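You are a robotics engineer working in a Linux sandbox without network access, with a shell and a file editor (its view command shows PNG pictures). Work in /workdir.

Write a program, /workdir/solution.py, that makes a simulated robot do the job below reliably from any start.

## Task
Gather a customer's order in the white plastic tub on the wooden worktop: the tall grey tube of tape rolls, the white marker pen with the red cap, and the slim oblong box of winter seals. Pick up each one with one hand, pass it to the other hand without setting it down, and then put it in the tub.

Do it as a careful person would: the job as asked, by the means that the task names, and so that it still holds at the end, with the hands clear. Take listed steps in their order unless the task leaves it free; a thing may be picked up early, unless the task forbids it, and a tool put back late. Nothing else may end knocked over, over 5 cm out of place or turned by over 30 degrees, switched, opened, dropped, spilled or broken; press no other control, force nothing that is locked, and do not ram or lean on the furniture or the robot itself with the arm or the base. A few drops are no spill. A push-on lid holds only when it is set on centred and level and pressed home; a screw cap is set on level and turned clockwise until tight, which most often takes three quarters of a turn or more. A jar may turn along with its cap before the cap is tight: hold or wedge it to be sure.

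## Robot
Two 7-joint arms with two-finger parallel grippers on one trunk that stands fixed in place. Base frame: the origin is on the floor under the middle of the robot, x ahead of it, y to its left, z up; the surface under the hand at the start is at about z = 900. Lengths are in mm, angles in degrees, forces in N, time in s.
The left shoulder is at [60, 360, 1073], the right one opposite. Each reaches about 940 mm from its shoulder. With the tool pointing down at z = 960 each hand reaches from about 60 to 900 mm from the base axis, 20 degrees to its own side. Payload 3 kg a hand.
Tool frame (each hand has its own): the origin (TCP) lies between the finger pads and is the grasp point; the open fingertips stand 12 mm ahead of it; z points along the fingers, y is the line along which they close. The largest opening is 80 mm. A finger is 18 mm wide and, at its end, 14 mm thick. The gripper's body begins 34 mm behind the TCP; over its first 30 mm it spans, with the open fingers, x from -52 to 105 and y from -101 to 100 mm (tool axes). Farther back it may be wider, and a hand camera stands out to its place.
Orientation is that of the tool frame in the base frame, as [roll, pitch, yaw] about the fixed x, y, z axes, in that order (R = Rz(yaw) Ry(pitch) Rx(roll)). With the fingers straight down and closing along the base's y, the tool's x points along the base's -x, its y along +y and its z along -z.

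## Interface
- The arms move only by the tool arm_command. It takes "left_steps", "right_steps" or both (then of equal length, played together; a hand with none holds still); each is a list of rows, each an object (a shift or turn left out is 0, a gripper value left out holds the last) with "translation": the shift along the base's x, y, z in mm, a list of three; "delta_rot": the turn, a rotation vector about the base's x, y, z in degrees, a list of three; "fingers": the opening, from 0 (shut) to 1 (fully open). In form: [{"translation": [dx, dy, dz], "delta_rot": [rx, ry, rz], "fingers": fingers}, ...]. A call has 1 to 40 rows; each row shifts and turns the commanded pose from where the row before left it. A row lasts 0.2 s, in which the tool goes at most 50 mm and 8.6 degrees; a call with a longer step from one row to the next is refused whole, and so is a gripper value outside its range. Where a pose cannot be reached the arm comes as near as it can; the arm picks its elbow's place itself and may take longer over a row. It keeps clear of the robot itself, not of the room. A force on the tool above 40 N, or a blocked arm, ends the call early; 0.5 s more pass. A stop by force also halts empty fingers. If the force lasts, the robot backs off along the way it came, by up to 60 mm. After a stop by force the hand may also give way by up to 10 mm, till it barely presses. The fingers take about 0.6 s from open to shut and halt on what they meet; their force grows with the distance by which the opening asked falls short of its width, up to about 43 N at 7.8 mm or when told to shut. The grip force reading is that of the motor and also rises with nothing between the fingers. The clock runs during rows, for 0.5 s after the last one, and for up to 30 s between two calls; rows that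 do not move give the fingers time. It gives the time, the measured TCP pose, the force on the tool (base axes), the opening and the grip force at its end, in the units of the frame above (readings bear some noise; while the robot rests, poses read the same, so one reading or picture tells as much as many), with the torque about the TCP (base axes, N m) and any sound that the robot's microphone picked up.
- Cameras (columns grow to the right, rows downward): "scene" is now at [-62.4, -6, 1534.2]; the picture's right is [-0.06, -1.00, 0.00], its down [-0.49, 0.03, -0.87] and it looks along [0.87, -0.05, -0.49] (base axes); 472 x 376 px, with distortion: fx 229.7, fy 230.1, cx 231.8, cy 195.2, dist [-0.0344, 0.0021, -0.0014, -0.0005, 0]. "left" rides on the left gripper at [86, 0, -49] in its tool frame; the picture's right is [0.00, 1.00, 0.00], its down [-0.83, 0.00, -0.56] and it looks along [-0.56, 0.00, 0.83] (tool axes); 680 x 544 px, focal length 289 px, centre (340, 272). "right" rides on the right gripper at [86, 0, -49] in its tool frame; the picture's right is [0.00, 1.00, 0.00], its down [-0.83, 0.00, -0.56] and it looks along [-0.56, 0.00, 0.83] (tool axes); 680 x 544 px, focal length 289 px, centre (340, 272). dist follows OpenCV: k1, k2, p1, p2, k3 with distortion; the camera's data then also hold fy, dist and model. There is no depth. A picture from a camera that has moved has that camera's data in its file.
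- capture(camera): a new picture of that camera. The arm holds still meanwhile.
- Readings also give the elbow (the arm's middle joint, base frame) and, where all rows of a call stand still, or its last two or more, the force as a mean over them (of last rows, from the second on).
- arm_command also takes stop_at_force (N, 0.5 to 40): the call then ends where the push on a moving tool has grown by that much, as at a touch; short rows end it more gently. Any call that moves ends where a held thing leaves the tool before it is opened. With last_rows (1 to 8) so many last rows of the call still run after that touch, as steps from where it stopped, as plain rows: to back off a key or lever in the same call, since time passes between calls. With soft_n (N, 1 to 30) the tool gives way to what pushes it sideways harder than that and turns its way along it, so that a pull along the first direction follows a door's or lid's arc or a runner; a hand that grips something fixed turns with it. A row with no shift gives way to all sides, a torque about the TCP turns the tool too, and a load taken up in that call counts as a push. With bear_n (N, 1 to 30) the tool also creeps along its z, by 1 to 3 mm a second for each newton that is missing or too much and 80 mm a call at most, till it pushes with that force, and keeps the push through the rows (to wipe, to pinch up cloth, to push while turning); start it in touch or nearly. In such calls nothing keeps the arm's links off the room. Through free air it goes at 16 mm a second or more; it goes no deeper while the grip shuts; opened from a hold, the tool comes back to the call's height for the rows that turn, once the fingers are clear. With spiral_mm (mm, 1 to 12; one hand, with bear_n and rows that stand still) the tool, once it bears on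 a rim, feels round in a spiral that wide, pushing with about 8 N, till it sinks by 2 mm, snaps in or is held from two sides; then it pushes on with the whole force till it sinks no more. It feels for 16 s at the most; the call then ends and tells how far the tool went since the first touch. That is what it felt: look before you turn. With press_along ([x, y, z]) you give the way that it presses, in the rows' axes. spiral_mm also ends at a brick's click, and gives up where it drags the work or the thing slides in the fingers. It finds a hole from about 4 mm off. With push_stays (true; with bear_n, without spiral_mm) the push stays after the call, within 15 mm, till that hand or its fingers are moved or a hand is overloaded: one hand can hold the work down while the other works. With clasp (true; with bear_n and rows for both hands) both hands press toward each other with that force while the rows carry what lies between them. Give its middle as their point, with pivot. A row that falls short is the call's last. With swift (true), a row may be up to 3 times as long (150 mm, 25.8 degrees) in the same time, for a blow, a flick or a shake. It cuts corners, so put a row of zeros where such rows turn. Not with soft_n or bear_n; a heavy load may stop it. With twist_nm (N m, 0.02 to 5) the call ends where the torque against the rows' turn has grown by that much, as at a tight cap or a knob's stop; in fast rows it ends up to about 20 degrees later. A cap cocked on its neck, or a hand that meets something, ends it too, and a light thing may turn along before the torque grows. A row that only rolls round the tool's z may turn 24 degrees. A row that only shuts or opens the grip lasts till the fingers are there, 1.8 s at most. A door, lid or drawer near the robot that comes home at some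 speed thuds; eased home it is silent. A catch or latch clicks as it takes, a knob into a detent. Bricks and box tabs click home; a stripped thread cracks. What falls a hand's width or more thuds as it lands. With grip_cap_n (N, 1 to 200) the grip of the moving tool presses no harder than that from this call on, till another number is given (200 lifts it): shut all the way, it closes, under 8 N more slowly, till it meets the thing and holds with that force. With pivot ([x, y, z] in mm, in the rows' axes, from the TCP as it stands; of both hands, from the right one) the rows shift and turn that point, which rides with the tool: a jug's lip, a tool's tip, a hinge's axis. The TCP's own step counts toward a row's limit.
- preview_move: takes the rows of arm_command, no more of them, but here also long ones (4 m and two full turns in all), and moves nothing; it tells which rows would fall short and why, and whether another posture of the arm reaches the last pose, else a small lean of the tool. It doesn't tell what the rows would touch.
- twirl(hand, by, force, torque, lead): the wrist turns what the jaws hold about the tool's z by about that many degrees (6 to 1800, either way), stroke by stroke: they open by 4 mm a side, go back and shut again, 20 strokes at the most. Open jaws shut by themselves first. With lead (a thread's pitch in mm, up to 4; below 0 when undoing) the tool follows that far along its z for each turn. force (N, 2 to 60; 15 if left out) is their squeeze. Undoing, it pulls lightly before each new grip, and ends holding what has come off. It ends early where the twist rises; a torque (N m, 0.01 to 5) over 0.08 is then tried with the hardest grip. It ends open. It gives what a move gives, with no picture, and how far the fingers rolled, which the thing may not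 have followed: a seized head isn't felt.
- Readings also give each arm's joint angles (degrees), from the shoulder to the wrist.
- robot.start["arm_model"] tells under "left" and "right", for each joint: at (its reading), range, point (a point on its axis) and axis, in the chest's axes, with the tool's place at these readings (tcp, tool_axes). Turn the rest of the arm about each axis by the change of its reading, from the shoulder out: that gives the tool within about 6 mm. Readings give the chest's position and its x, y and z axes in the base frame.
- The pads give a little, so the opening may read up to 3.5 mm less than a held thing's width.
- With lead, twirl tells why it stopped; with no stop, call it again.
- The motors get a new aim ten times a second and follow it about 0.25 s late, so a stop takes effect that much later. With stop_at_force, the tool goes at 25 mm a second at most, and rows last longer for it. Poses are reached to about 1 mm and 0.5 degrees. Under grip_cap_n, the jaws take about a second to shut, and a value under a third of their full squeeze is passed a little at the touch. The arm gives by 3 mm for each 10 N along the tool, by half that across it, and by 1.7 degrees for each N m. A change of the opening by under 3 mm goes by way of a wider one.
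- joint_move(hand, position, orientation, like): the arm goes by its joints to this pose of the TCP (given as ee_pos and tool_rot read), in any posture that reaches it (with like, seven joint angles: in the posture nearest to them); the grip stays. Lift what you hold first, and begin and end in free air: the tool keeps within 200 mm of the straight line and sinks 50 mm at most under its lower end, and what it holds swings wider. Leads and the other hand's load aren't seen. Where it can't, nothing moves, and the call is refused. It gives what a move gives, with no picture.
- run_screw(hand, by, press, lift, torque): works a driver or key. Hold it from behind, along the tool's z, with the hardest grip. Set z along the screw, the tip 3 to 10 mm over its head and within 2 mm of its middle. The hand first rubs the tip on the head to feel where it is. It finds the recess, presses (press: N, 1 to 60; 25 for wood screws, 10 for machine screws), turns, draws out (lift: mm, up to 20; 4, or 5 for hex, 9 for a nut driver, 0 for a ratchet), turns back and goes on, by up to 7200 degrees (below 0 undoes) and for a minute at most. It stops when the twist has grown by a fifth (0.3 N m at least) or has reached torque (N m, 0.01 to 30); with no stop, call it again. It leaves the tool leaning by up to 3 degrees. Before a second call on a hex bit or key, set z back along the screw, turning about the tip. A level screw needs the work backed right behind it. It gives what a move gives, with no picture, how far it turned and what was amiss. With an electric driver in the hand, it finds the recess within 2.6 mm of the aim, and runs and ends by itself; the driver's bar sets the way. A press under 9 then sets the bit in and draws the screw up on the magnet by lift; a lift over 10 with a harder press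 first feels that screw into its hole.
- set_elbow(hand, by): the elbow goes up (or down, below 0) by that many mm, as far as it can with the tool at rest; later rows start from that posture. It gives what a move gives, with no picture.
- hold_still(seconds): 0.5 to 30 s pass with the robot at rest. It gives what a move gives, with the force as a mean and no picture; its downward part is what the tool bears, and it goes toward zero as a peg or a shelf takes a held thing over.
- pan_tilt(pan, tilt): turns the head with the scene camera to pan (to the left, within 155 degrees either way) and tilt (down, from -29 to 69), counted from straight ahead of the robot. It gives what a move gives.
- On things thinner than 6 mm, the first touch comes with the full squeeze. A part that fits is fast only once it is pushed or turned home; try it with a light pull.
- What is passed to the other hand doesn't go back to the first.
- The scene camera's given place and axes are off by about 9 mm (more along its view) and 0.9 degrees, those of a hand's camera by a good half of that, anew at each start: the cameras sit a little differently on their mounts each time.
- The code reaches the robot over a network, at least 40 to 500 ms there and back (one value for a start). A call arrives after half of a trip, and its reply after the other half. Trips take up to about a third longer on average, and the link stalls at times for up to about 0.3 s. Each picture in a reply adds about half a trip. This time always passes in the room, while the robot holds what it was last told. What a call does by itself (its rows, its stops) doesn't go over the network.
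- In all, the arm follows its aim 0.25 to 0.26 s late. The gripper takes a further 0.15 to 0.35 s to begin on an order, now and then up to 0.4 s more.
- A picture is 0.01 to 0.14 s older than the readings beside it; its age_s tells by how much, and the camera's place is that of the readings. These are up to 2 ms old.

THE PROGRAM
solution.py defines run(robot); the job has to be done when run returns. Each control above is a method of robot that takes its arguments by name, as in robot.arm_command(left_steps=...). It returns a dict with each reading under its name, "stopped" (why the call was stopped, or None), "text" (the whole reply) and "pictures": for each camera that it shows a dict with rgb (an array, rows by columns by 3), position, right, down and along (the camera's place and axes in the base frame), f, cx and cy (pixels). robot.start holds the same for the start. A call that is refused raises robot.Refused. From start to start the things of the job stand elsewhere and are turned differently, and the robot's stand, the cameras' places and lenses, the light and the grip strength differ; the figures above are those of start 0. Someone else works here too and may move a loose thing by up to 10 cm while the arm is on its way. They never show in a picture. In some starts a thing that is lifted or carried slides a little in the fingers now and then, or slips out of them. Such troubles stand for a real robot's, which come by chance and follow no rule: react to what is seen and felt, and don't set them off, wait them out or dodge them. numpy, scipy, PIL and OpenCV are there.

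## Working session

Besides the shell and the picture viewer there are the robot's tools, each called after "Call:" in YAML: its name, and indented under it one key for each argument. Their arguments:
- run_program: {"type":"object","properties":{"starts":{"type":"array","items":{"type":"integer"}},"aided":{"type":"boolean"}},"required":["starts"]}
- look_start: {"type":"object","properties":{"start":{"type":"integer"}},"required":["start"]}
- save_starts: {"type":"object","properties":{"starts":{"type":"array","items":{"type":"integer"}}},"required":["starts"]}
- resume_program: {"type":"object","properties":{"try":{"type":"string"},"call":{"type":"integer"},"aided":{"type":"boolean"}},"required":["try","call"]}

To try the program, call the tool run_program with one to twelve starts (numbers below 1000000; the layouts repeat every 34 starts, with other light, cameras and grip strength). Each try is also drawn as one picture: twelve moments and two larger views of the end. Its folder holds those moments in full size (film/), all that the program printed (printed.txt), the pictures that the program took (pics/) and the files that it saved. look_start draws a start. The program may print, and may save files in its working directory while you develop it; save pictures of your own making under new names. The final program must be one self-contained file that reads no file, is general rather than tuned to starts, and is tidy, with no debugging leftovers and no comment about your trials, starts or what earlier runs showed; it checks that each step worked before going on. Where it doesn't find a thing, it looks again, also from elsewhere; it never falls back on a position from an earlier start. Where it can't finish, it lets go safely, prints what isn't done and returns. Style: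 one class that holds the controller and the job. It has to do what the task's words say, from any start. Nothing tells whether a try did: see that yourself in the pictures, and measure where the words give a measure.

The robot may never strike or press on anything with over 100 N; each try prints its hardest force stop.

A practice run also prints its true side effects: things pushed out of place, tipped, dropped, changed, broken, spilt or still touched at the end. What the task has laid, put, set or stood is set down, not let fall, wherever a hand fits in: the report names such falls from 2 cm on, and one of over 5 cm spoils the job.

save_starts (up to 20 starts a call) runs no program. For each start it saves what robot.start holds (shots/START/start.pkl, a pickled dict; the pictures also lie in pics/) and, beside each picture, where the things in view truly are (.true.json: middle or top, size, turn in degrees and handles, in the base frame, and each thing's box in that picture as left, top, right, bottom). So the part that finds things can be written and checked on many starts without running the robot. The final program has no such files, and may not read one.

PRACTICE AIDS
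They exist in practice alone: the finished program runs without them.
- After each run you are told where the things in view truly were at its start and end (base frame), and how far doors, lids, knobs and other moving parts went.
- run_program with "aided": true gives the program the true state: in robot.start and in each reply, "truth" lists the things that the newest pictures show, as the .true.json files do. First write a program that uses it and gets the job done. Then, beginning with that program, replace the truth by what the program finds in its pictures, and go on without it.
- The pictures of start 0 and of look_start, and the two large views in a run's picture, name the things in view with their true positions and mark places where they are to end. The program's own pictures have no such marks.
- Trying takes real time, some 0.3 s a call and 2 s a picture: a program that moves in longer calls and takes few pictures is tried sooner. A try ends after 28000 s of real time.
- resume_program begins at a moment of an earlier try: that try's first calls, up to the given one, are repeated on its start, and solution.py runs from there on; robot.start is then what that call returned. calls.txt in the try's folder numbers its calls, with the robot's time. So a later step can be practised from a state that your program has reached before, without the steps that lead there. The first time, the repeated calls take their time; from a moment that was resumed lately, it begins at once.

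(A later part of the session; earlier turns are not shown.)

Call:
run_program:
  starts: [2023,2033,2015,2025,2029,2028,2035,2036,2038,2014,2012,2011]

```text
start 2023: the program ran to its end; ended at 420 s after 252 calls; force stops 0; side effects: none; picture: runs/034_start2023/film.png
truly, at the start (base frame, mm): tape tube middle [628.0, -193.0, 989.0], turned 99.0 degrees; white tub middle [614.0, 329.0, 955.0], turned -126.0 degrees; marker pen middle [745.0, -30.0, 909.0], turned -114.0 degrees; half-size winter seal box middle [959.0, -218.0, 930.0], turned -71.0 degrees
truly, at the end (base frame, mm): tape tube middle [678.0, 338.0, 993.0], turned 105.0 degrees; white tub middle [616.0, 329.0, 955.0], turned -126.0 degrees; marker pen middle [612.0, 387.0, 953.0], turned -36.0 degrees; half-size winter seal box middle [556.0, 321.0, 966.0], turned -156.0 degrees
truly, parts that move: top drawer slides from 0 (shut) to 475 (open) mm: 0 at the start, 0 to 0 on the way, 0 at the end; second drawer slides from 0 (shut) to 475 (open) mm: 0 at the start, 0 to 0 on the way, 0 at the end; third drawer slides from 0 (shut) to 475 (open) mm: 0 at the start, 0 to 0 on the way, 0 at the end
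Setback with the tube: the tube slipped out.
Setback with the box: the box slipped out.
Setback with the box: the box slipped out.
Setback with the box: the box slipped out.
Done: the tube was passed and is in the tub.
Done: the pen was passed and is in the tub.
Done: the box was passed and is in the tub.

start 2033: the program ran to its end; ended at 357 s after 186 calls; force stops 0; side effects: none; picture: runs/034_start2033/film.png
truly, at the start (base frame, mm): tape tube middle [540.0, -332.0, 989.0], turned 105.0 degrees; white tub middle [793.0, 35.0, 955.0], turned -103.0 degrees; marker pen middle [566.0, -199.0, 909.0], turned 48.0 degrees; half-size winter seal box middle [959.0, -318.0, 930.0], turned 114.0 degrees
truly, at the end (base frame, mm): tape tube middle [829.0, 55.0, 993.0], turned 163.0 degrees; white tub middle [793.0, 35.0, 955.0], turned -103.0 degrees; marker pen middle [755.0, 72.0, 959.0], turned -12.0 degrees; half-size winter seal box middle [745.0, 11.0, 966.0], turned -127.0 degrees
truly, parts that move: top drawer slides from 0 (shut) to 475 (open) mm: 0 at the start, 0 to 0 on the way, 0 at the end; right stock cupboard door turns from 0 (shut) to 108 (open) degrees: 0 at the start, 0 to 0 on the way, 0 at the end; second drawer slides from 0 (shut) to 475 (open) mm: 0 at the start, 0 to 0 on the way, 0 at the end
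Setback with the tube: the tube slipped out.
Done: the tube was passed and is in the tub.
Done: the pen was passed and is in the tub.
Done: the box was passed and is in the tub.

start 2015: the program ran to its end; ended at 428 s after 236 calls; force stops 0; side effects: none; picture: runs/034_start2015/film.png
truly, at the start (base frame, mm): tape tube middle [741.0, -341.0, 989.0], turned -73.0 degrees; white tub middle [859.0, 271.0, 955.0], turned -109.0 degrees; marker pen middle [515.0, 141.0, 909.0], turned 83.0 degrees; half-size winter seal box middle [955.0, -331.0, 930.0], turned -166.0 degrees
truly, at the end (base frame, mm): tape tube middle [901.0, 266.0, 993.0], turned 106.0 degrees; white tub middle [859.0, 271.0, 955.0], turned -109.0 degrees; marker pen middle [825.0, 292.0, 955.0], turned 159.0 degrees; half-size winter seal box middle [815.0, 250.0, 966.0], turned 155.0 degrees
truly, parts that move: top drawer slides from 0 (shut) to 475 (open) mm: 0 at the start, 0 to 0 on the way, 0 at the end; second drawer slides from 0 (shut) to 475 (open) mm: 0 at the start, 0 to 0 on the way, 0 at the end; third drawer slides from 0 (shut) to 475 (open) mm: 0 at the start, 0 to 0 on the way, 0 at the end; right stock cupboard door turns from 0 (shut) to 108 (open) degrees: 0 at the start, 0 to 0 on the way, 0 at the end
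Setback with the tube: the tube slipped out.
Setback with the tube: the tube slipped out.
Setback with the pen: the pen slipped out.
Done: the tube was passed and is in the tub.
Done: the pen was passed and is in the tub.
Done: the box was passed and is in the tub.

start 2025: the program ran to its end; ended at 318 s after 179 calls; force stops 0; side effects: none; picture: runs/034_start2025/film.png
truly, at the start (base frame, mm): tape tube middle [891.0, -216.0, 989.0], turned -127.0 degrees; white tub middle [852.0, 258.0, 955.0], turned 0.0 degrees; marker pen middle [655.0, 225.0, 909.0], turned -30.0 degrees; half-size winter seal box middle [946.0, -321.0, 930.0], turned 135.0 degrees
truly, at the end (base frame, mm): tape tube middle [894.0, 215.0, 993.0], turned 141.0 degrees; white tub middle [852.0, 258.0, 955.0], turned 0.0 degrees; marker pen middle [813.0, 215.0, 955.0], turned 178.0 degrees; half-size winter seal box middle [814.0, 280.0, 966.0], turned 93.0 degrees
truly, parts that move: top drawer slides from 0 (shut) to 475 (open) mm: 0 at the start, 0 to 0 on the way, 0 at the end; second drawer slides from 0 (shut) to 475 (open) mm: 0 at the start, 0 to 0 on the way, 0 at the end; right stock cupboard door turns from 0 (shut) to 108 (open) degrees: 0 at the start, 0 to 0 on the way, 0 at the end
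Done: the tube was passed and is in the tub.
Done: the pen was passed and is in the tub.
Done: the box was passed and is in the tub.

start 2029: the program ran to its end; ended at 565 s after 295 calls; force stops 0; side effects: none; picture: runs/034_start2029/film.png
truly, at the start (base frame, mm): tape tube middle [588.0, -392.0, 989.0], turned 136.0 degrees; white tub middle [936.0, -58.0, 955.0], turned 23.0 degrees; marker pen middle [536.0, 141.0, 909.0], turned 59.0 degrees; half-size winter seal box middle [804.0, -318.0, 930.0], turned -38.0 degrees
truly, at the end (base frame, mm): tape tube middle [871.0, -35.0, 993.0], turned 14.0 degrees; white tub middle [930.0, -56.0, 955.0], turned 22.0 degrees; marker pen middle [884.0, -142.0, 971.0], turned 62.0 degrees; half-size winter seal box middle [908.0, -72.0, 966.0], turned 6.0 degrees
truly, parts that move: top drawer slides from 0 (shut) to 475 (open) mm: 0 at the start, 0 to 0 on the way, 0 at the end; second drawer slides from 0 (shut) to 475 (open) mm: 0 at the start, 0 to 0 on the way, 0 at the end; right stock cupboard door turns from 0 (shut) to 108 (open) degrees: 0 at the start, 0 to 0 on the way, 0 at the end
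Setback with the tube: the tube slipped out.
Setback with the tube: the tube slipped out.
Setback with the tube: the tube slipped out.
Done: the tube was passed and is in the tub.
Done: the pen was passed and is in the tub.
Done: the box was passed and is in the tub.

start 2028: the program ran to its end; ended at 407 s after 262 calls; force stops 0; side effects: none; picture: runs/034_start2028/film.png
truly, at the start (base frame, mm): tape tube middle [543.0, -197.0, 989.0], turned -50.0 degrees; white tub middle [922.0, 229.0, 955.0], turned 104.0 degrees; marker pen middle [618.0, 121.0, 909.0], turned -131.0 degrees; half-size winter seal box middle [703.0, -201.0, 930.0], turned -76.0 degrees
truly, at the end (base frame, mm): tape tube middle [926.0, 226.0, 993.0], turned 15.0 degrees; white tub middle [922.0, 229.0, 955.0], turned 104.0 degrees; marker pen middle [858.0, 207.0, 967.0], turned 18.0 degrees; half-size winter seal box middle [871.0, 262.0, 966.0], turned -8.0 degrees
truly, parts that move: top drawer slides from 0 (shut) to 475 (open) mm: 0 at the start, 0 to 0 on the way, 0 at the end; right stock cupboard door turns from 0 (shut) to 108 (open) degrees: 0 at the start, 0 to 0 on the way, 0 at the end; second drawer slides from 0 (shut) to 475 (open) mm: 0 at the start, 0 to 0 on the way, 0 at the end
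Setback with the pen: the pen slipped out.
Setback with the pen: the pen slipped out.
Setback with the pen: the pen slipped out.
Done: the tube was passed and is in the tub.
Done: the pen was passed and is in the tub.
Done: the box was passed and is in the tub.

start 2035: the program ran to its end; ended at 322 s after 171 calls; force stops 0; side effects: none; picture: runs/034_start2035/film.png
truly, at the start (base frame, mm): tape tube middle [774.0, -60.0, 989.0], turned 126.0 degrees; white tub middle [909.0, 172.0, 955.0], turned -83.0 degrees; marker pen middle [550.0, -225.0, 909.0], turned 100.0 degrees; half-size winter seal box middle [925.0, -333.0, 930.0], turned -71.0 degrees
truly, at the end (base frame, mm): tape tube middle [924.0, 155.0, 993.0], turned -126.0 degrees; white tub middle [909.0, 172.0, 955.0], turned -83.0 degrees; marker pen middle [855.0, 148.0, 964.0], turned 7.0 degrees; half-size winter seal box middle [862.0, 204.0, 966.0], turned 121.0 degrees
truly, parts that move: top drawer slides from 0 (shut) to 475 (open) mm: 0 at the start, 0 to 0 on the way, 0 at the end; second drawer slides from 0 (shut) to 475 (open) mm: 0 at the start, 0 to 0 on the way, 0 at the end
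Done: the tube was passed and is in the tub.
Done: the pen was passed and is in the tub.
Done: the box was passed and is in the tub.

start 2036: the program ran to its end; ended at 295 s after 181 calls; force stops 0; side effects: none; picture: runs/034_start2036/film.png
truly, at the start (base frame, mm): tape tube middle [551.0, -311.0, 989.0], turned 172.0 degrees; white tub middle [838.0, 11.0, 955.0], turned 178.0 degrees; marker pen middle [542.0, 32.0, 909.0], turned 43.0 degrees; half-size winter seal box middle [822.0, -327.0, 930.0], turned 176.0 degrees
truly, at the end (base frame, mm): tape tube middle [859.0, -9.0, 993.0], turned 142.0 degrees; white tub middle [837.0, 11.0, 955.0], turned 178.0 degrees; marker pen middle [787.0, -9.0, 962.0], turned -2.0 degrees; half-size winter seal box middle [799.0, 50.0, 966.0], turned 105.0 degrees
truly, parts that move: top drawer slides from 0 (shut) to 475 (open) mm: 0 at the start, 0 to 0 on the way, 0 at the end; right stock cupboard door turns from 0 (shut) to 108 (open) degrees: 0 at the start, 0 to 0 on the way, 0 at the end; second drawer slides from 0 (shut) to 475 (open) mm: 0 at the start, 0 to 0 on the way, 0 at the end
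Done: the tube was passed and is in the tub.
Done: the pen was passed and is in the tub.
Done: the box was passed and is in the tub.

start 2038: the program ran to its end; ended at 272 s after 158 calls; force stops 0; side effects: none; picture: runs/034_start2038/film.png
truly, at the start (base frame, mm): tape tube middle [774.0, -333.0, 989.0], turned 29.0 degrees; white tub middle [865.0, 22.0, 955.0], turned 153.0 degrees; marker pen middle [587.0, -279.0, 909.0], turned -13.0 degrees; half-size winter seal box middle [734.0, -210.0, 930.0], turned -77.0 degrees
truly, at the end (base frame, mm): tape tube middle [867.0, 26.0, 993.0], turned -81.0 degrees; white tub middle [865.0, 22.0, 955.0], turned 153.0 degrees; marker pen middle [806.0, 57.0, 968.0], turned -27.0 degrees; half-size winter seal box middle [813.0, -7.0, 966.0], turned 28.0 degrees
truly, parts that move: top drawer slides from 0 (shut) to 475 (open) mm: 0 at the start, 0 to 0 on the way, 0 at the end; second drawer slides from 0 (shut) to 475 (open) mm: 0 at the start, 0 to 0 on the way, 0 at the end; third drawer slides from 0 (shut) to 475 (open) mm: 0 at the start, 0 to 0 on the way, 0 at the end
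Done: the tube was passed and is in the tub.
Done: the pen was passed and is in the tub.
Done: the box was passed and is in the tub.

start 2014: the program ran to its end; ended at 253 s after 163 calls; force stops 0; side effects: none; picture: runs/034_start2014/film.png
truly, at the start (base frame, mm): tape tube middle [685.0, -364.0, 989.0], turned 148.0 degrees; white tub middle [888.0, 131.0, 955.0], turned -122.0 degrees; marker pen middle [667.0, 40.0, 909.0], turned 72.0 degrees; half-size winter seal box middle [702.0, -106.0, 930.0], turned 54.0 degrees
truly, at the end (base frame, mm): tape tube middle [911.0, 120.0, 993.0], turned 177.0 degrees; white tub middle [888.0, 131.0, 955.0], turned -122.0 degrees; marker pen middle [847.0, 157.0, 961.0], turned 147.0 degrees; half-size winter seal box middle [832.0, 114.0, 966.0], turned -64.0 degrees
truly, parts that move: top drawer slides from 0 (shut) to 475 (open) mm: 0 at the start, 0 to 0 on the way, 0 at the end; second drawer slides from 0 (shut) to 475 (open) mm: 0 at the start, 0 to 0 on the way, 0 at the end; right stock cupboard door turns from 0 (shut) to 108 (open) degrees: 0 at the start, 0 to 0 on the way, 0 at the end
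Done: the tube was passed and is in the tub.
Done: the pen was passed and is in the tub.
Done: the box was passed and is in the tub.

start 2012: the program ran to its end; ended at 371 s after 207 calls; force stops 0; side effects: none; picture: runs/034_start2012/film.png
truly, at the start (base frame, mm): tape tube middle [902.0, -109.0, 989.0], turned -125.0 degrees; white tub middle [899.0, 215.0, 955.0], turned 13.0 degrees; marker pen middle [603.0, -33.0, 909.0], turned 166.0 degrees; half-size winter seal box middle [866.0, -223.0, 930.0], turned 121.0 degrees
truly, at the end (base frame, mm): tape tube middle [928.0, 207.0, 993.0], turned -146.0 degrees; white tub middle [899.0, 215.0, 955.0], turned 13.0 degrees; marker pen middle [856.0, 190.0, 961.0], turned -167.0 degrees; half-size winter seal box middle [852.0, 246.0, 966.0], turned -59.0 degrees
truly, parts that move: top drawer slides from 0 (shut) to 475 (open) mm: 0 at the start, 0 to 0 on the way, 0 at the end; second drawer slides from 0 (shut) to 475 (open) mm: 0 at the start, 0 to 0 on the way, 0 at the end
Setback with the tube: the tube slipped out.
Done: the tube was passed and is in the tub.
Done: the pen was passed and is in the tub.
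Done: the box was passed and is in the tub.

start 2011: the program ran to its end; ended at 317 s after 174 calls; force stops 0; side effects: none; picture: runs/034_start2011/film.png
truly, at the start (base frame, mm): tape tube middle [556.0, -169.0, 989.0], turned 142.0 degrees; white tub middle [740.0, 109.0, 955.0], turned -55.0 degrees; marker pen middle [790.0, -88.0, 909.0], turned -7.0 degrees; half-size winter seal box middle [754.0, -215.0, 930.0], turned 110.0 degrees
truly, at the end (base frame, mm): tape tube middle [801.0, 95.0, 993.0], turned -168.0 degrees; white tub middle [740.0, 109.0, 955.0], turned -55.0 degrees; marker pen middle [753.0, 163.0, 952.0], turned -56.0 degrees; half-size winter seal box middle [702.0, 132.0, 966.0], turned 7.0 degrees
truly, parts that move: top drawer slides from 0 (shut) to 475 (open) mm: 0 at the start, 0 to 0 on the way, 0 at the end; second drawer slides from 0 (shut) to 475 (open) mm: 0 at the start, 0 to 0 on the way, 0 at the end
Setback with the tube: the tube slipped out.
Done: the tube was passed and is in the tub.
Done: the pen was passed and is in the tub.
Done: the box was passed and is in the tub.
```

```bash
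cd /workdir; ls runs/034_start2029 runs/034_start2029/film; ls runs/034_start2029/pics | tail -4; cat > dev/ends.py <<'EOF'
import sys,glob,cv2,numpy as np
out=[]
for r in sorted(glob.glob(f'/workdir/runs/{sys.argv[1]}_*')):
    best=None
    for f in sorted(glob.glob(r+'/pics/*_left.png')+glob.glob(r+'/pics/*_right.png'))[-2:]:
        if 'left' in f or best is None: best=f
    im=cv2.imread(best)[20:380,100:680]; im=cv2.resize(im,(464,288),interpolation=cv2.INTER_AREA)
    cv2.putText(im,r.split('start')[-1],(5,22),0,0.7,(0,255,255),2); out.append(im)
while len(out)%3: out.append(np.zeros_like(out[0]))
cv2.imwrite('/workdir/pics/ends.png',np.vstack([np.hstack(out[k:k+3]) for k in range(0,len(out),3)]))
EOF
python3 dev/ends.py 034
```

```text
runs/034_start2029:
calls.txt
film
film.png
pics
printed.txt
solution.py

runs/034_start2029/film:
00_0s.png
01_44s.png
02_64s.png
03_100s.png
04_130s.png
05_156s.png
06_211s.png
07_257s.png
08_320s.png
09_401s.png
10_478s.png
11_565s.png
333_left.json
333_left.png
334_right.json
334_right.png
```

View /workdir/pics/ends.png

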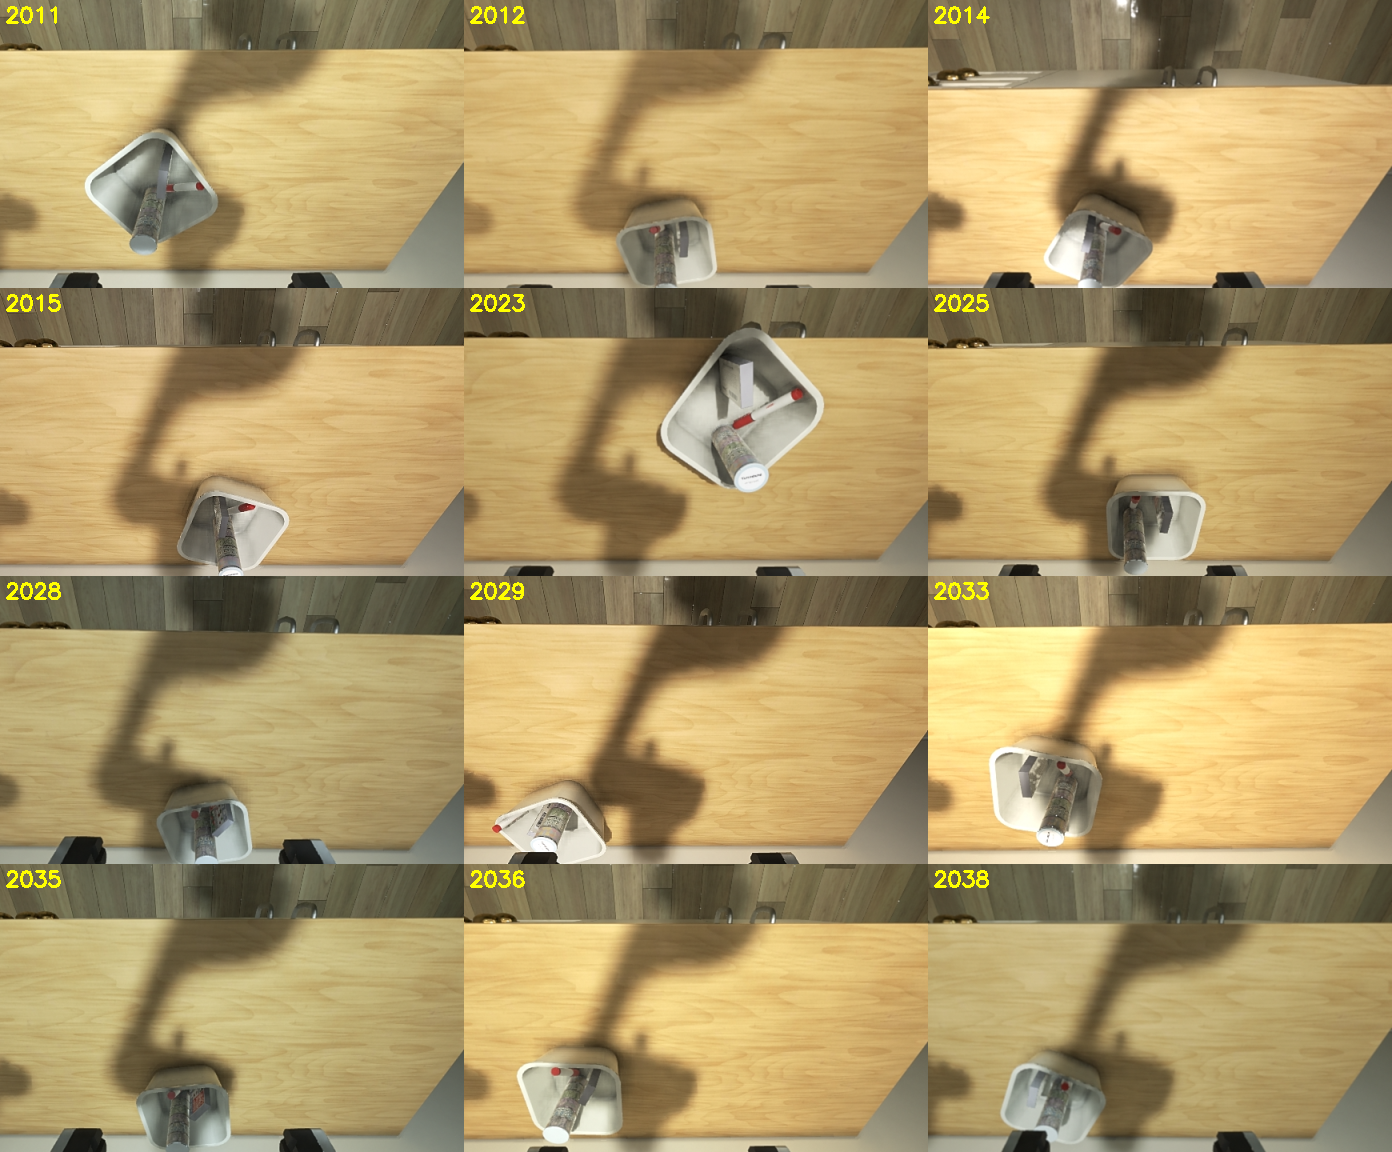

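View /workdir/runs/034_start2029/film.png

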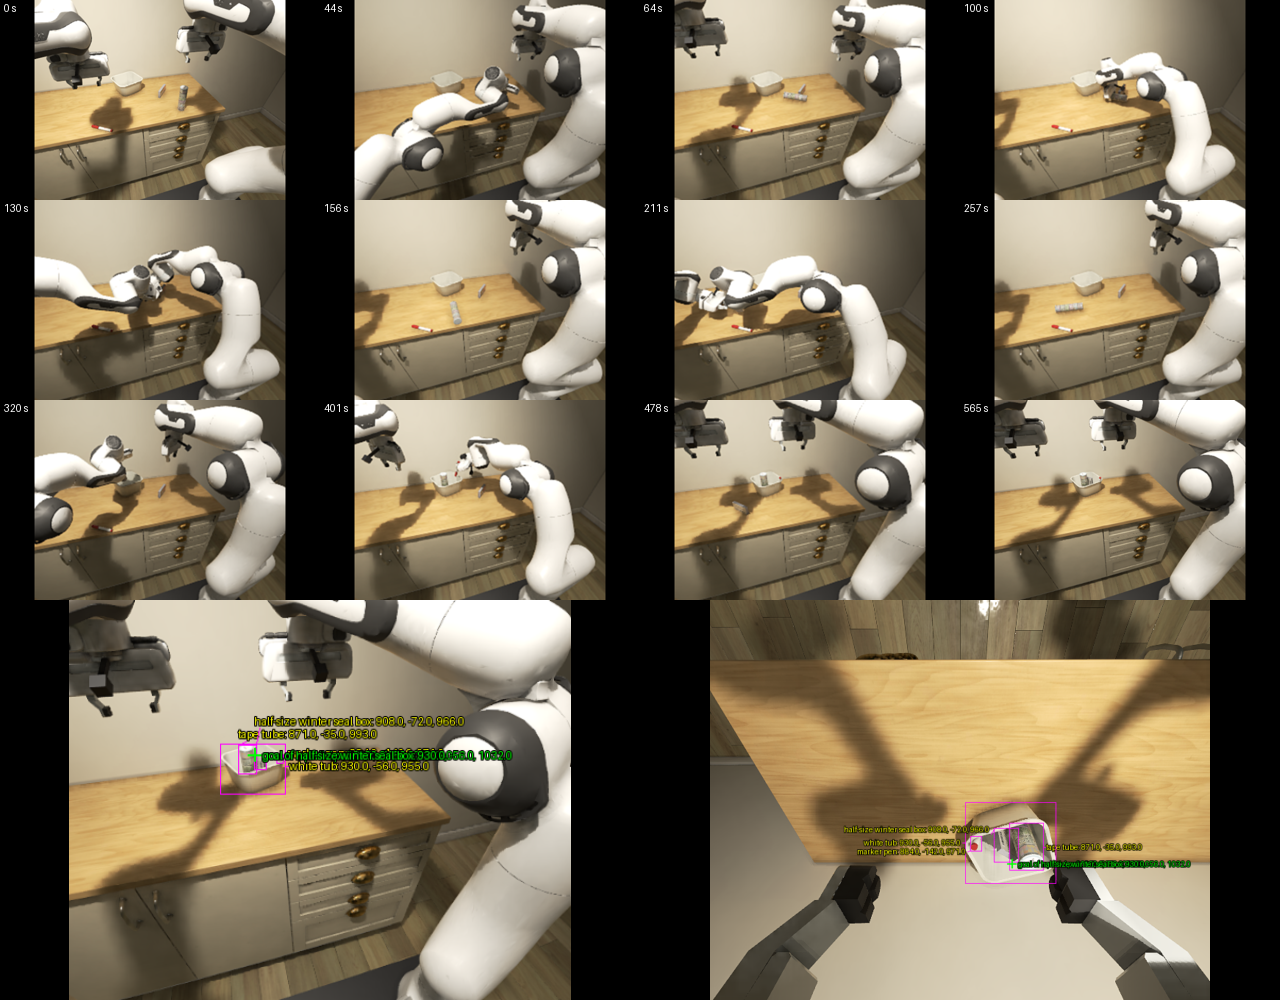

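```bash
cd /workdir && md5sum solution.py dev/final_v1.py && wc -l solution.py && ls runs | tail -5
```

```text
cc32b2d0ce29e06cea7b28ae4109c749  solution.py
cc32b2d0ce29e06cea7b28ae4109c749  dev/final_v1.py
1629 solution.py
034_start2029
034_start2033
034_start2035
034_start2036
034_start2038
```

Call:
run_program:
  starts: [2006,2007,2008,2009,2010,2013,2016,2017,2018,2019,2020]
  aided: false

```text
start 2006: the program ran to its end; ended at 238 s after 164 calls; force stops 0; side effects: none; picture: runs/035_start2006/film.png
truly, at the start (base frame, mm): tape tube middle [885.0, -125.0, 989.0], turned -17.0 degrees; white tub middle [659.0, 187.0, 955.0], turned -40.0 degrees; marker pen middle [627.0, -145.0, 909.0], turned -100.0 degrees; half-size winter seal box middle [832.0, -271.0, 930.0], turned 74.0 degrees
truly, at the end (base frame, mm): tape tube middle [726.0, 195.0, 993.0], turned 67.0 degrees; white tub middle [659.0, 187.0, 955.0], turned -40.0 degrees; marker pen middle [673.0, 129.0, 950.0], turned -128.0 degrees; half-size winter seal box middle [618.0, 182.0, 966.0], turned 10.0 degrees
truly, parts that move: top drawer slides from 0 (shut) to 475 (open) mm: 0 at the start, 0 to 0 on the way, 0 at the end; second drawer slides from 0 (shut) to 475 (open) mm: 0 at the start, 0 to 0 on the way, 0 at the end
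Done: the tube was passed and is in the tub.
Done: the pen was passed and is in the tub.
Done: the box was passed and is in the tub.

start 2007: the program ran to its end; ended at 261 s after 172 calls; force stops 0; side effects: none; picture: runs/035_start2007/film.png
truly, at the start (base frame, mm): tape tube middle [633.0, -265.0, 989.0], turned -105.0 degrees; white tub middle [812.0, 179.0, 955.0], turned 82.0 degrees; marker pen middle [667.0, -61.0, 909.0], turned 20.0 degrees; half-size winter seal box middle [848.0, -225.0, 930.0], turned 21.0 degrees
truly, at the end (base frame, mm): tape tube middle [856.0, 144.0, 993.0], turned 94.0 degrees; white tub middle [812.0, 179.0, 955.0], turned 82.0 degrees; marker pen middle [773.0, 157.0, 950.0], turned -10.0 degrees; half-size winter seal box middle [790.0, 226.0, 966.0], turned -55.0 degrees
truly, parts that move: top drawer slides from 0 (shut) to 475 (open) mm: 0 at the start, 0 to 0 on the way, 0 at the end; second drawer slides from 0 (shut) to 475 (open) mm: 0 at the start, 0 to 0 on the way, 0 at the end
Done: the tube was passed and is in the tub.
Done: the pen was passed and is in the tub.
Done: the box was passed and is in the tub.

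start 2008: the program ran to its end; ended at 420 s after 209 calls; force stops 0; side effects: none; picture: runs/035_start2008/film.png
truly, at the start (base frame, mm): tape tube middle [620.0, -217.0, 989.0], turned 9.0 degrees; white tub middle [773.0, 175.0, 955.0], turned 83.0 degrees; marker pen middle [608.0, -82.0, 909.0], turned 42.0 degrees; half-size winter seal box middle [910.0, -239.0, 930.0], turned 99.0 degrees
truly, at the end (base frame, mm): tape tube middle [813.0, 124.0, 993.0], turned -78.0 degrees; white tub middle [773.0, 175.0, 955.0], turned 83.0 degrees; marker pen middle [731.0, 134.0, 952.0], turned -5.0 degrees; half-size winter seal box middle [739.0, 200.0, 966.0], turned 111.0 degrees
truly, parts that move: top drawer slides from 0 (shut) to 475 (open) mm: 0 at the start, 0 to 0 on the way, 0 at the end; second drawer slides from 0 (shut) to 475 (open) mm: 0 at the start, 0 to 0 on the way, 0 at the end; third drawer slides from 0 (shut) to 475 (open) mm: 0 at the start, 0 to 0 on the way, 0 at the end
Setback with the tube: the tube slipped out.
Setback with the box: the box slipped out.
Done: the tube was passed and is in the tub.
Done: the pen was passed and is in the tub.
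Done: the box was passed and is in the tub.

start 2009: the program ran to its end; ended at 290 s after 166 calls; force stops 0; side effects: none; picture: runs/035_start2009/film.png
truly, at the start (base frame, mm): tape tube middle [723.0, -86.0, 989.0], turned -39.0 degrees; white tub middle [787.0, 317.0, 955.0], turned 38.0 degrees; marker pen middle [536.0, -32.0, 909.0], turned 70.0 degrees; half-size winter seal box middle [885.0, -193.0, 930.0], turned 150.0 degrees
truly, at the end (base frame, mm): tape tube middle [846.0, 305.0, 993.0], turned 43.0 degrees; white tub middle [787.0, 317.0, 955.0], turned 38.0 degrees; marker pen middle [795.0, 370.0, 953.0], turned -50.0 degrees; half-size winter seal box middle [759.0, 277.0, 966.0], turned 99.0 degrees
truly, parts that move: top drawer slides from 0 (shut) to 475 (open) mm: 0 at the start, 0 to 0 on the way, 0 at the end; second drawer slides from 0 (shut) to 475 (open) mm: 0 at the start, 0 to 0 on the way, 0 at the end; right stock cupboard door turns from 0 (shut) to 108 (open) degrees: 0 at the start, 0 to 0 on the way, 0 at the end
Done: the tube was passed and is in the tub.
Done: the pen was passed and is in the tub.
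Done: the box was passed and is in the tub.

start 2010: the program ran to its end; ended at 250 s after 166 calls; force stops 0; side effects: none; picture: runs/035_start2010/film.png
truly, at the start (base frame, mm): tape tube middle [605.0, -163.0, 989.0], turned 143.0 degrees; white tub middle [797.0, 258.0, 955.0], turned 70.0 degrees; marker pen middle [599.0, 97.0, 909.0], turned -73.0 degrees; half-size winter seal box middle [887.0, -31.0, 930.0], turned -171.0 degrees
truly, at the end (base frame, mm): tape tube middle [848.0, 260.0, 993.0], turned -130.0 degrees; white tub middle [797.0, 258.0, 955.0], turned 70.0 degrees; marker pen middle [769.0, 287.0, 952.0], turned 158.0 degrees; half-size winter seal box middle [745.0, 237.0, 966.0], turned 128.0 degrees
truly, parts that move: top drawer slides from 0 (shut) to 475 (open) mm: 0 at the start, 0 to 0 on the way, 0 at the end; second drawer slides from 0 (shut) to 475 (open) mm: 0 at the start, 0 to 0 on the way, 0 at the end; right stock cupboard door turns from 0 (shut) to 108 (open) degrees: 0 at the start, 0 to 0 on the way, 0 at the end
Done: the tube was passed and is in the tub.
Done: the pen was passed and is in the tub.
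Done: the box was passed and is in the tub.

start 2013: the program ran to its end; ended at 298 s after 168 calls; force stops 0; side effects: none; picture: runs/035_start2013/film.png
truly, at the start (base frame, mm): tape tube middle [640.0, -226.0, 989.0], turned 33.0 degrees; white tub middle [741.0, 371.0, 955.0], turned 173.0 degrees; marker pen middle [578.0, -107.0, 909.0], turned -117.0 degrees; half-size winter seal box middle [866.0, -152.0, 930.0], turned -77.0 degrees
truly, at the end (base frame, mm): tape tube middle [790.0, 391.0, 993.0], turned 170.0 degrees; white tub middle [741.0, 371.0, 955.0], turned 173.0 degrees; marker pen middle [708.0, 400.0, 952.0], turned 173.0 degrees; half-size winter seal box middle [712.0, 335.0, 966.0], turned -168.0 degrees
truly, parts that move: top drawer slides from 0 (shut) to 475 (open) mm: 0 at the start, 0 to 0 on the way, 0 at the end; second drawer slides from 0 (shut) to 475 (open) mm: 0 at the start, 0 to 0 on the way, 0 at the end
Done: the tube was passed and is in the tub.
Done: the pen was passed and is in the tub.
Done: the box was passed and is in the tub.

start 2016: the program ran to its end; ended at 337 s after 165 calls; force stops 0; side effects: none; picture: runs/035_start2016/film.png
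truly, at the start (base frame, mm): tape tube middle [532.0, -288.0, 989.0], turned 56.0 degrees; white tub middle [721.0, 180.0, 955.0], turned 102.0 degrees; marker pen middle [549.0, -90.0, 909.0], turned 112.0 degrees; half-size winter seal box middle [736.0, -383.0, 930.0], turned -150.0 degrees
truly, at the end (base frame, mm): tape tube middle [774.0, 148.0, 993.0], turned 131.0 degrees; white tub middle [721.0, 180.0, 955.0], turned 102.0 degrees; marker pen middle [756.0, 227.0, 954.0], turned -77.0 degrees; half-size winter seal box middle [678.0, 209.0, 966.0], turned -38.0 degrees
truly, parts that move: top drawer slides from 0 (shut) to 475 (open) mm: 0 at the start, 0 to 0 on the way, 0 at the end; second drawer slides from 0 (shut) to 475 (open) mm: 0 at the start, 0 to 0 on the way, 0 at the end; third drawer slides from 0 (shut) to 475 (open) mm: 0 at the start, 0 to 0 on the way, 0 at the end
Done: the tube was passed and is in the tub.
Done: the pen was passed and is in the tub.
Done: the box was passed and is in the tub.

start 2017: the program ran to its end; ended at 356 s after 201 calls; force stops 0; side effects: none; picture: runs/035_start2017/film.png
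truly, at the start (base frame, mm): tape tube middle [798.0, -70.0, 989.0], turned -20.0 degrees; white tub middle [837.0, 302.0, 955.0], turned -40.0 degrees; marker pen middle [568.0, -231.0, 909.0], turned 179.0 degrees; half-size winter seal box middle [909.0, -315.0, 930.0], turned -80.0 degrees
truly, at the end (base frame, mm): tape tube middle [898.0, 307.0, 993.0], turned 49.0 degrees; white tub middle [837.0, 302.0, 955.0], turned -40.0 degrees; marker pen middle [830.0, 352.0, 953.0], turned 144.0 degrees; half-size winter seal box middle [781.0, 307.0, 966.0], turned 26.0 degrees
truly, parts that move: top drawer slides from 0 (shut) to 475 (open) mm: 0 at the start, 0 to 0 on the way, 0 at the end; second drawer slides from 0 (shut) to 475 (open) mm: 0 at the start, 0 to 0 on the way, 0 at the end
Setback with the box: the box has slid to the fingertips.
Done: the tube was passed and is in the tub.
Done: the pen was passed and is in the tub.
Done: the box was passed and is in the tub.

start 2018: the program ran to its end; ended at 255 s after 173 calls; force stops 0; side effects: none; picture: runs/035_start2018/film.png
truly, at the start (base frame, mm): tape tube middle [633.0, -239.0, 989.0], turned -21.0 degrees; white tub middle [832.0, 128.0, 955.0], turned 154.0 degrees; marker pen middle [580.0, 47.0, 909.0], turned -32.0 degrees; half-size winter seal box middle [769.0, -205.0, 930.0], turned 48.0 degrees
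truly, at the end (base frame, mm): tape tube middle [877.0, 128.0, 993.0], turned 28.0 degrees; white tub middle [832.0, 128.0, 955.0], turned 154.0 degrees; marker pen middle [806.0, 163.0, 956.0], turned 155.0 degrees; half-size winter seal box middle [788.0, 122.0, 966.0], turned -6.0 degrees
truly, parts that move: top drawer slides from 0 (shut) to 475 (open) mm: 0 at the start, 0 to 0 on the way, 0 at the end; second drawer slides from 0 (shut) to 475 (open) mm: 0 at the start, 0 to 0 on the way, 0 at the end; right stock cupboard door turns from 0 (shut) to 108 (open) degrees: 0 at the start, 0 to 0 on the way, 0 at the end
Done: the tube was passed and is in the tub.
Done: the pen was passed and is in the tub.
Done: the box was passed and is in the tub.

start 2019: the program ran to its end; ended at 556 s after 327 calls; force stops 0; side effects: none; picture: runs/035_start2019/film.png
truly, at the start (base frame, mm): tape tube middle [834.0, -21.0, 989.0], turned 61.0 degrees; white tub middle [639.0, 176.0, 955.0], turned 11.0 degrees; marker pen middle [585.0, -136.0, 909.0], turned 57.0 degrees; half-size winter seal box middle [900.0, -210.0, 930.0], turned -63.0 degrees
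truly, at the end (base frame, mm): tape tube middle [694.0, 139.0, 993.0], turned 62.0 degrees; white tub middle [640.0, 175.0, 955.0], turned 11.0 degrees; marker pen middle [612.0, 127.0, 953.0], turned -173.0 degrees; half-size winter seal box middle [618.0, 212.0, 966.0], turned 22.0 degrees
truly, parts that move: top drawer slides from 0 (shut) to 475 (open) mm: 0 at the start, 0 to 0 on the way, 0 at the end; second drawer slides from 0 (shut) to 475 (open) mm: 0 at the start, 0 to 0 on the way, 0 at the end
Setback with the tube: the tube slipped out.
Setback with the tube: the tube slipped out.
Setback with the tube: the tube slipped out.
Setback with the tube: the tube slipped out.
Setback with the tube: the tube slipped out.
Setback with the box: the box slipped out.
Done: the tube was passed and is in the tub.
Done: the pen was passed and is in the tub.
Done: the box was passed and is in the tub.

start 2020: the program ran to its end; ended at 250 s after 161 calls; force stops 0; side effects: none; picture: runs/035_start2020/film.png
truly, at the start (base frame, mm): tape tube middle [889.0, -200.0, 989.0], turned -46.0 degrees; white tub middle [752.0, 98.0, 955.0], turned -160.0 degrees; marker pen middle [625.0, -62.0, 909.0], turned 180.0 degrees; half-size winter seal box middle [821.0, -370.0, 930.0], turned 45.0 degrees
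truly, at the end (base frame, mm): tape tube middle [810.0, 72.0, 993.0], turned 39.0 degrees; white tub middle [753.0, 97.0, 955.0], turned -160.0 degrees; marker pen middle [734.0, 41.0, 953.0], turned 21.0 degrees; half-size winter seal box middle [713.0, 121.0, 966.0], turned -34.0 degrees
truly, parts that move: top drawer slides from 0 (shut) to 475 (open) mm: 0 at the start, 0 to 0 on the way, 0 at the end; second drawer slides from 0 (shut) to 475 (open) mm: 0 at the start, 0 to 0 on the way, 0 at the end; right stock cupboard door turns from 0 (shut) to 108 (open) degrees: 0 at the start, 0 to 0 on the way, 0 at the end
Done: the tube was passed and is in the tub.
Done: the pen was passed and is in the tub.
Done: the box was passed and is in the tub.
```

```bash
cd /workdir && python3 dev/ends.py 035 && cat runs/035_start2019/printed.txt && ls runs/035_start2019
```

```text
Setback with the tube: the tube slipped out.
Setback with the tube: the tube slipped out.
Setback with the tube: the tube slipped out.
Setback with the tube: the tube slipped out.
Setback with the tube: the tube slipped out.
Setback with the box: the box slipped out.
Done: the tube was passed and is in the tub.
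Done: the pen was passed and is in the tub.
Done: the box was passed and is in the tub.
calls.txt
film
film.png
pics
printed.txt
solution.py
```

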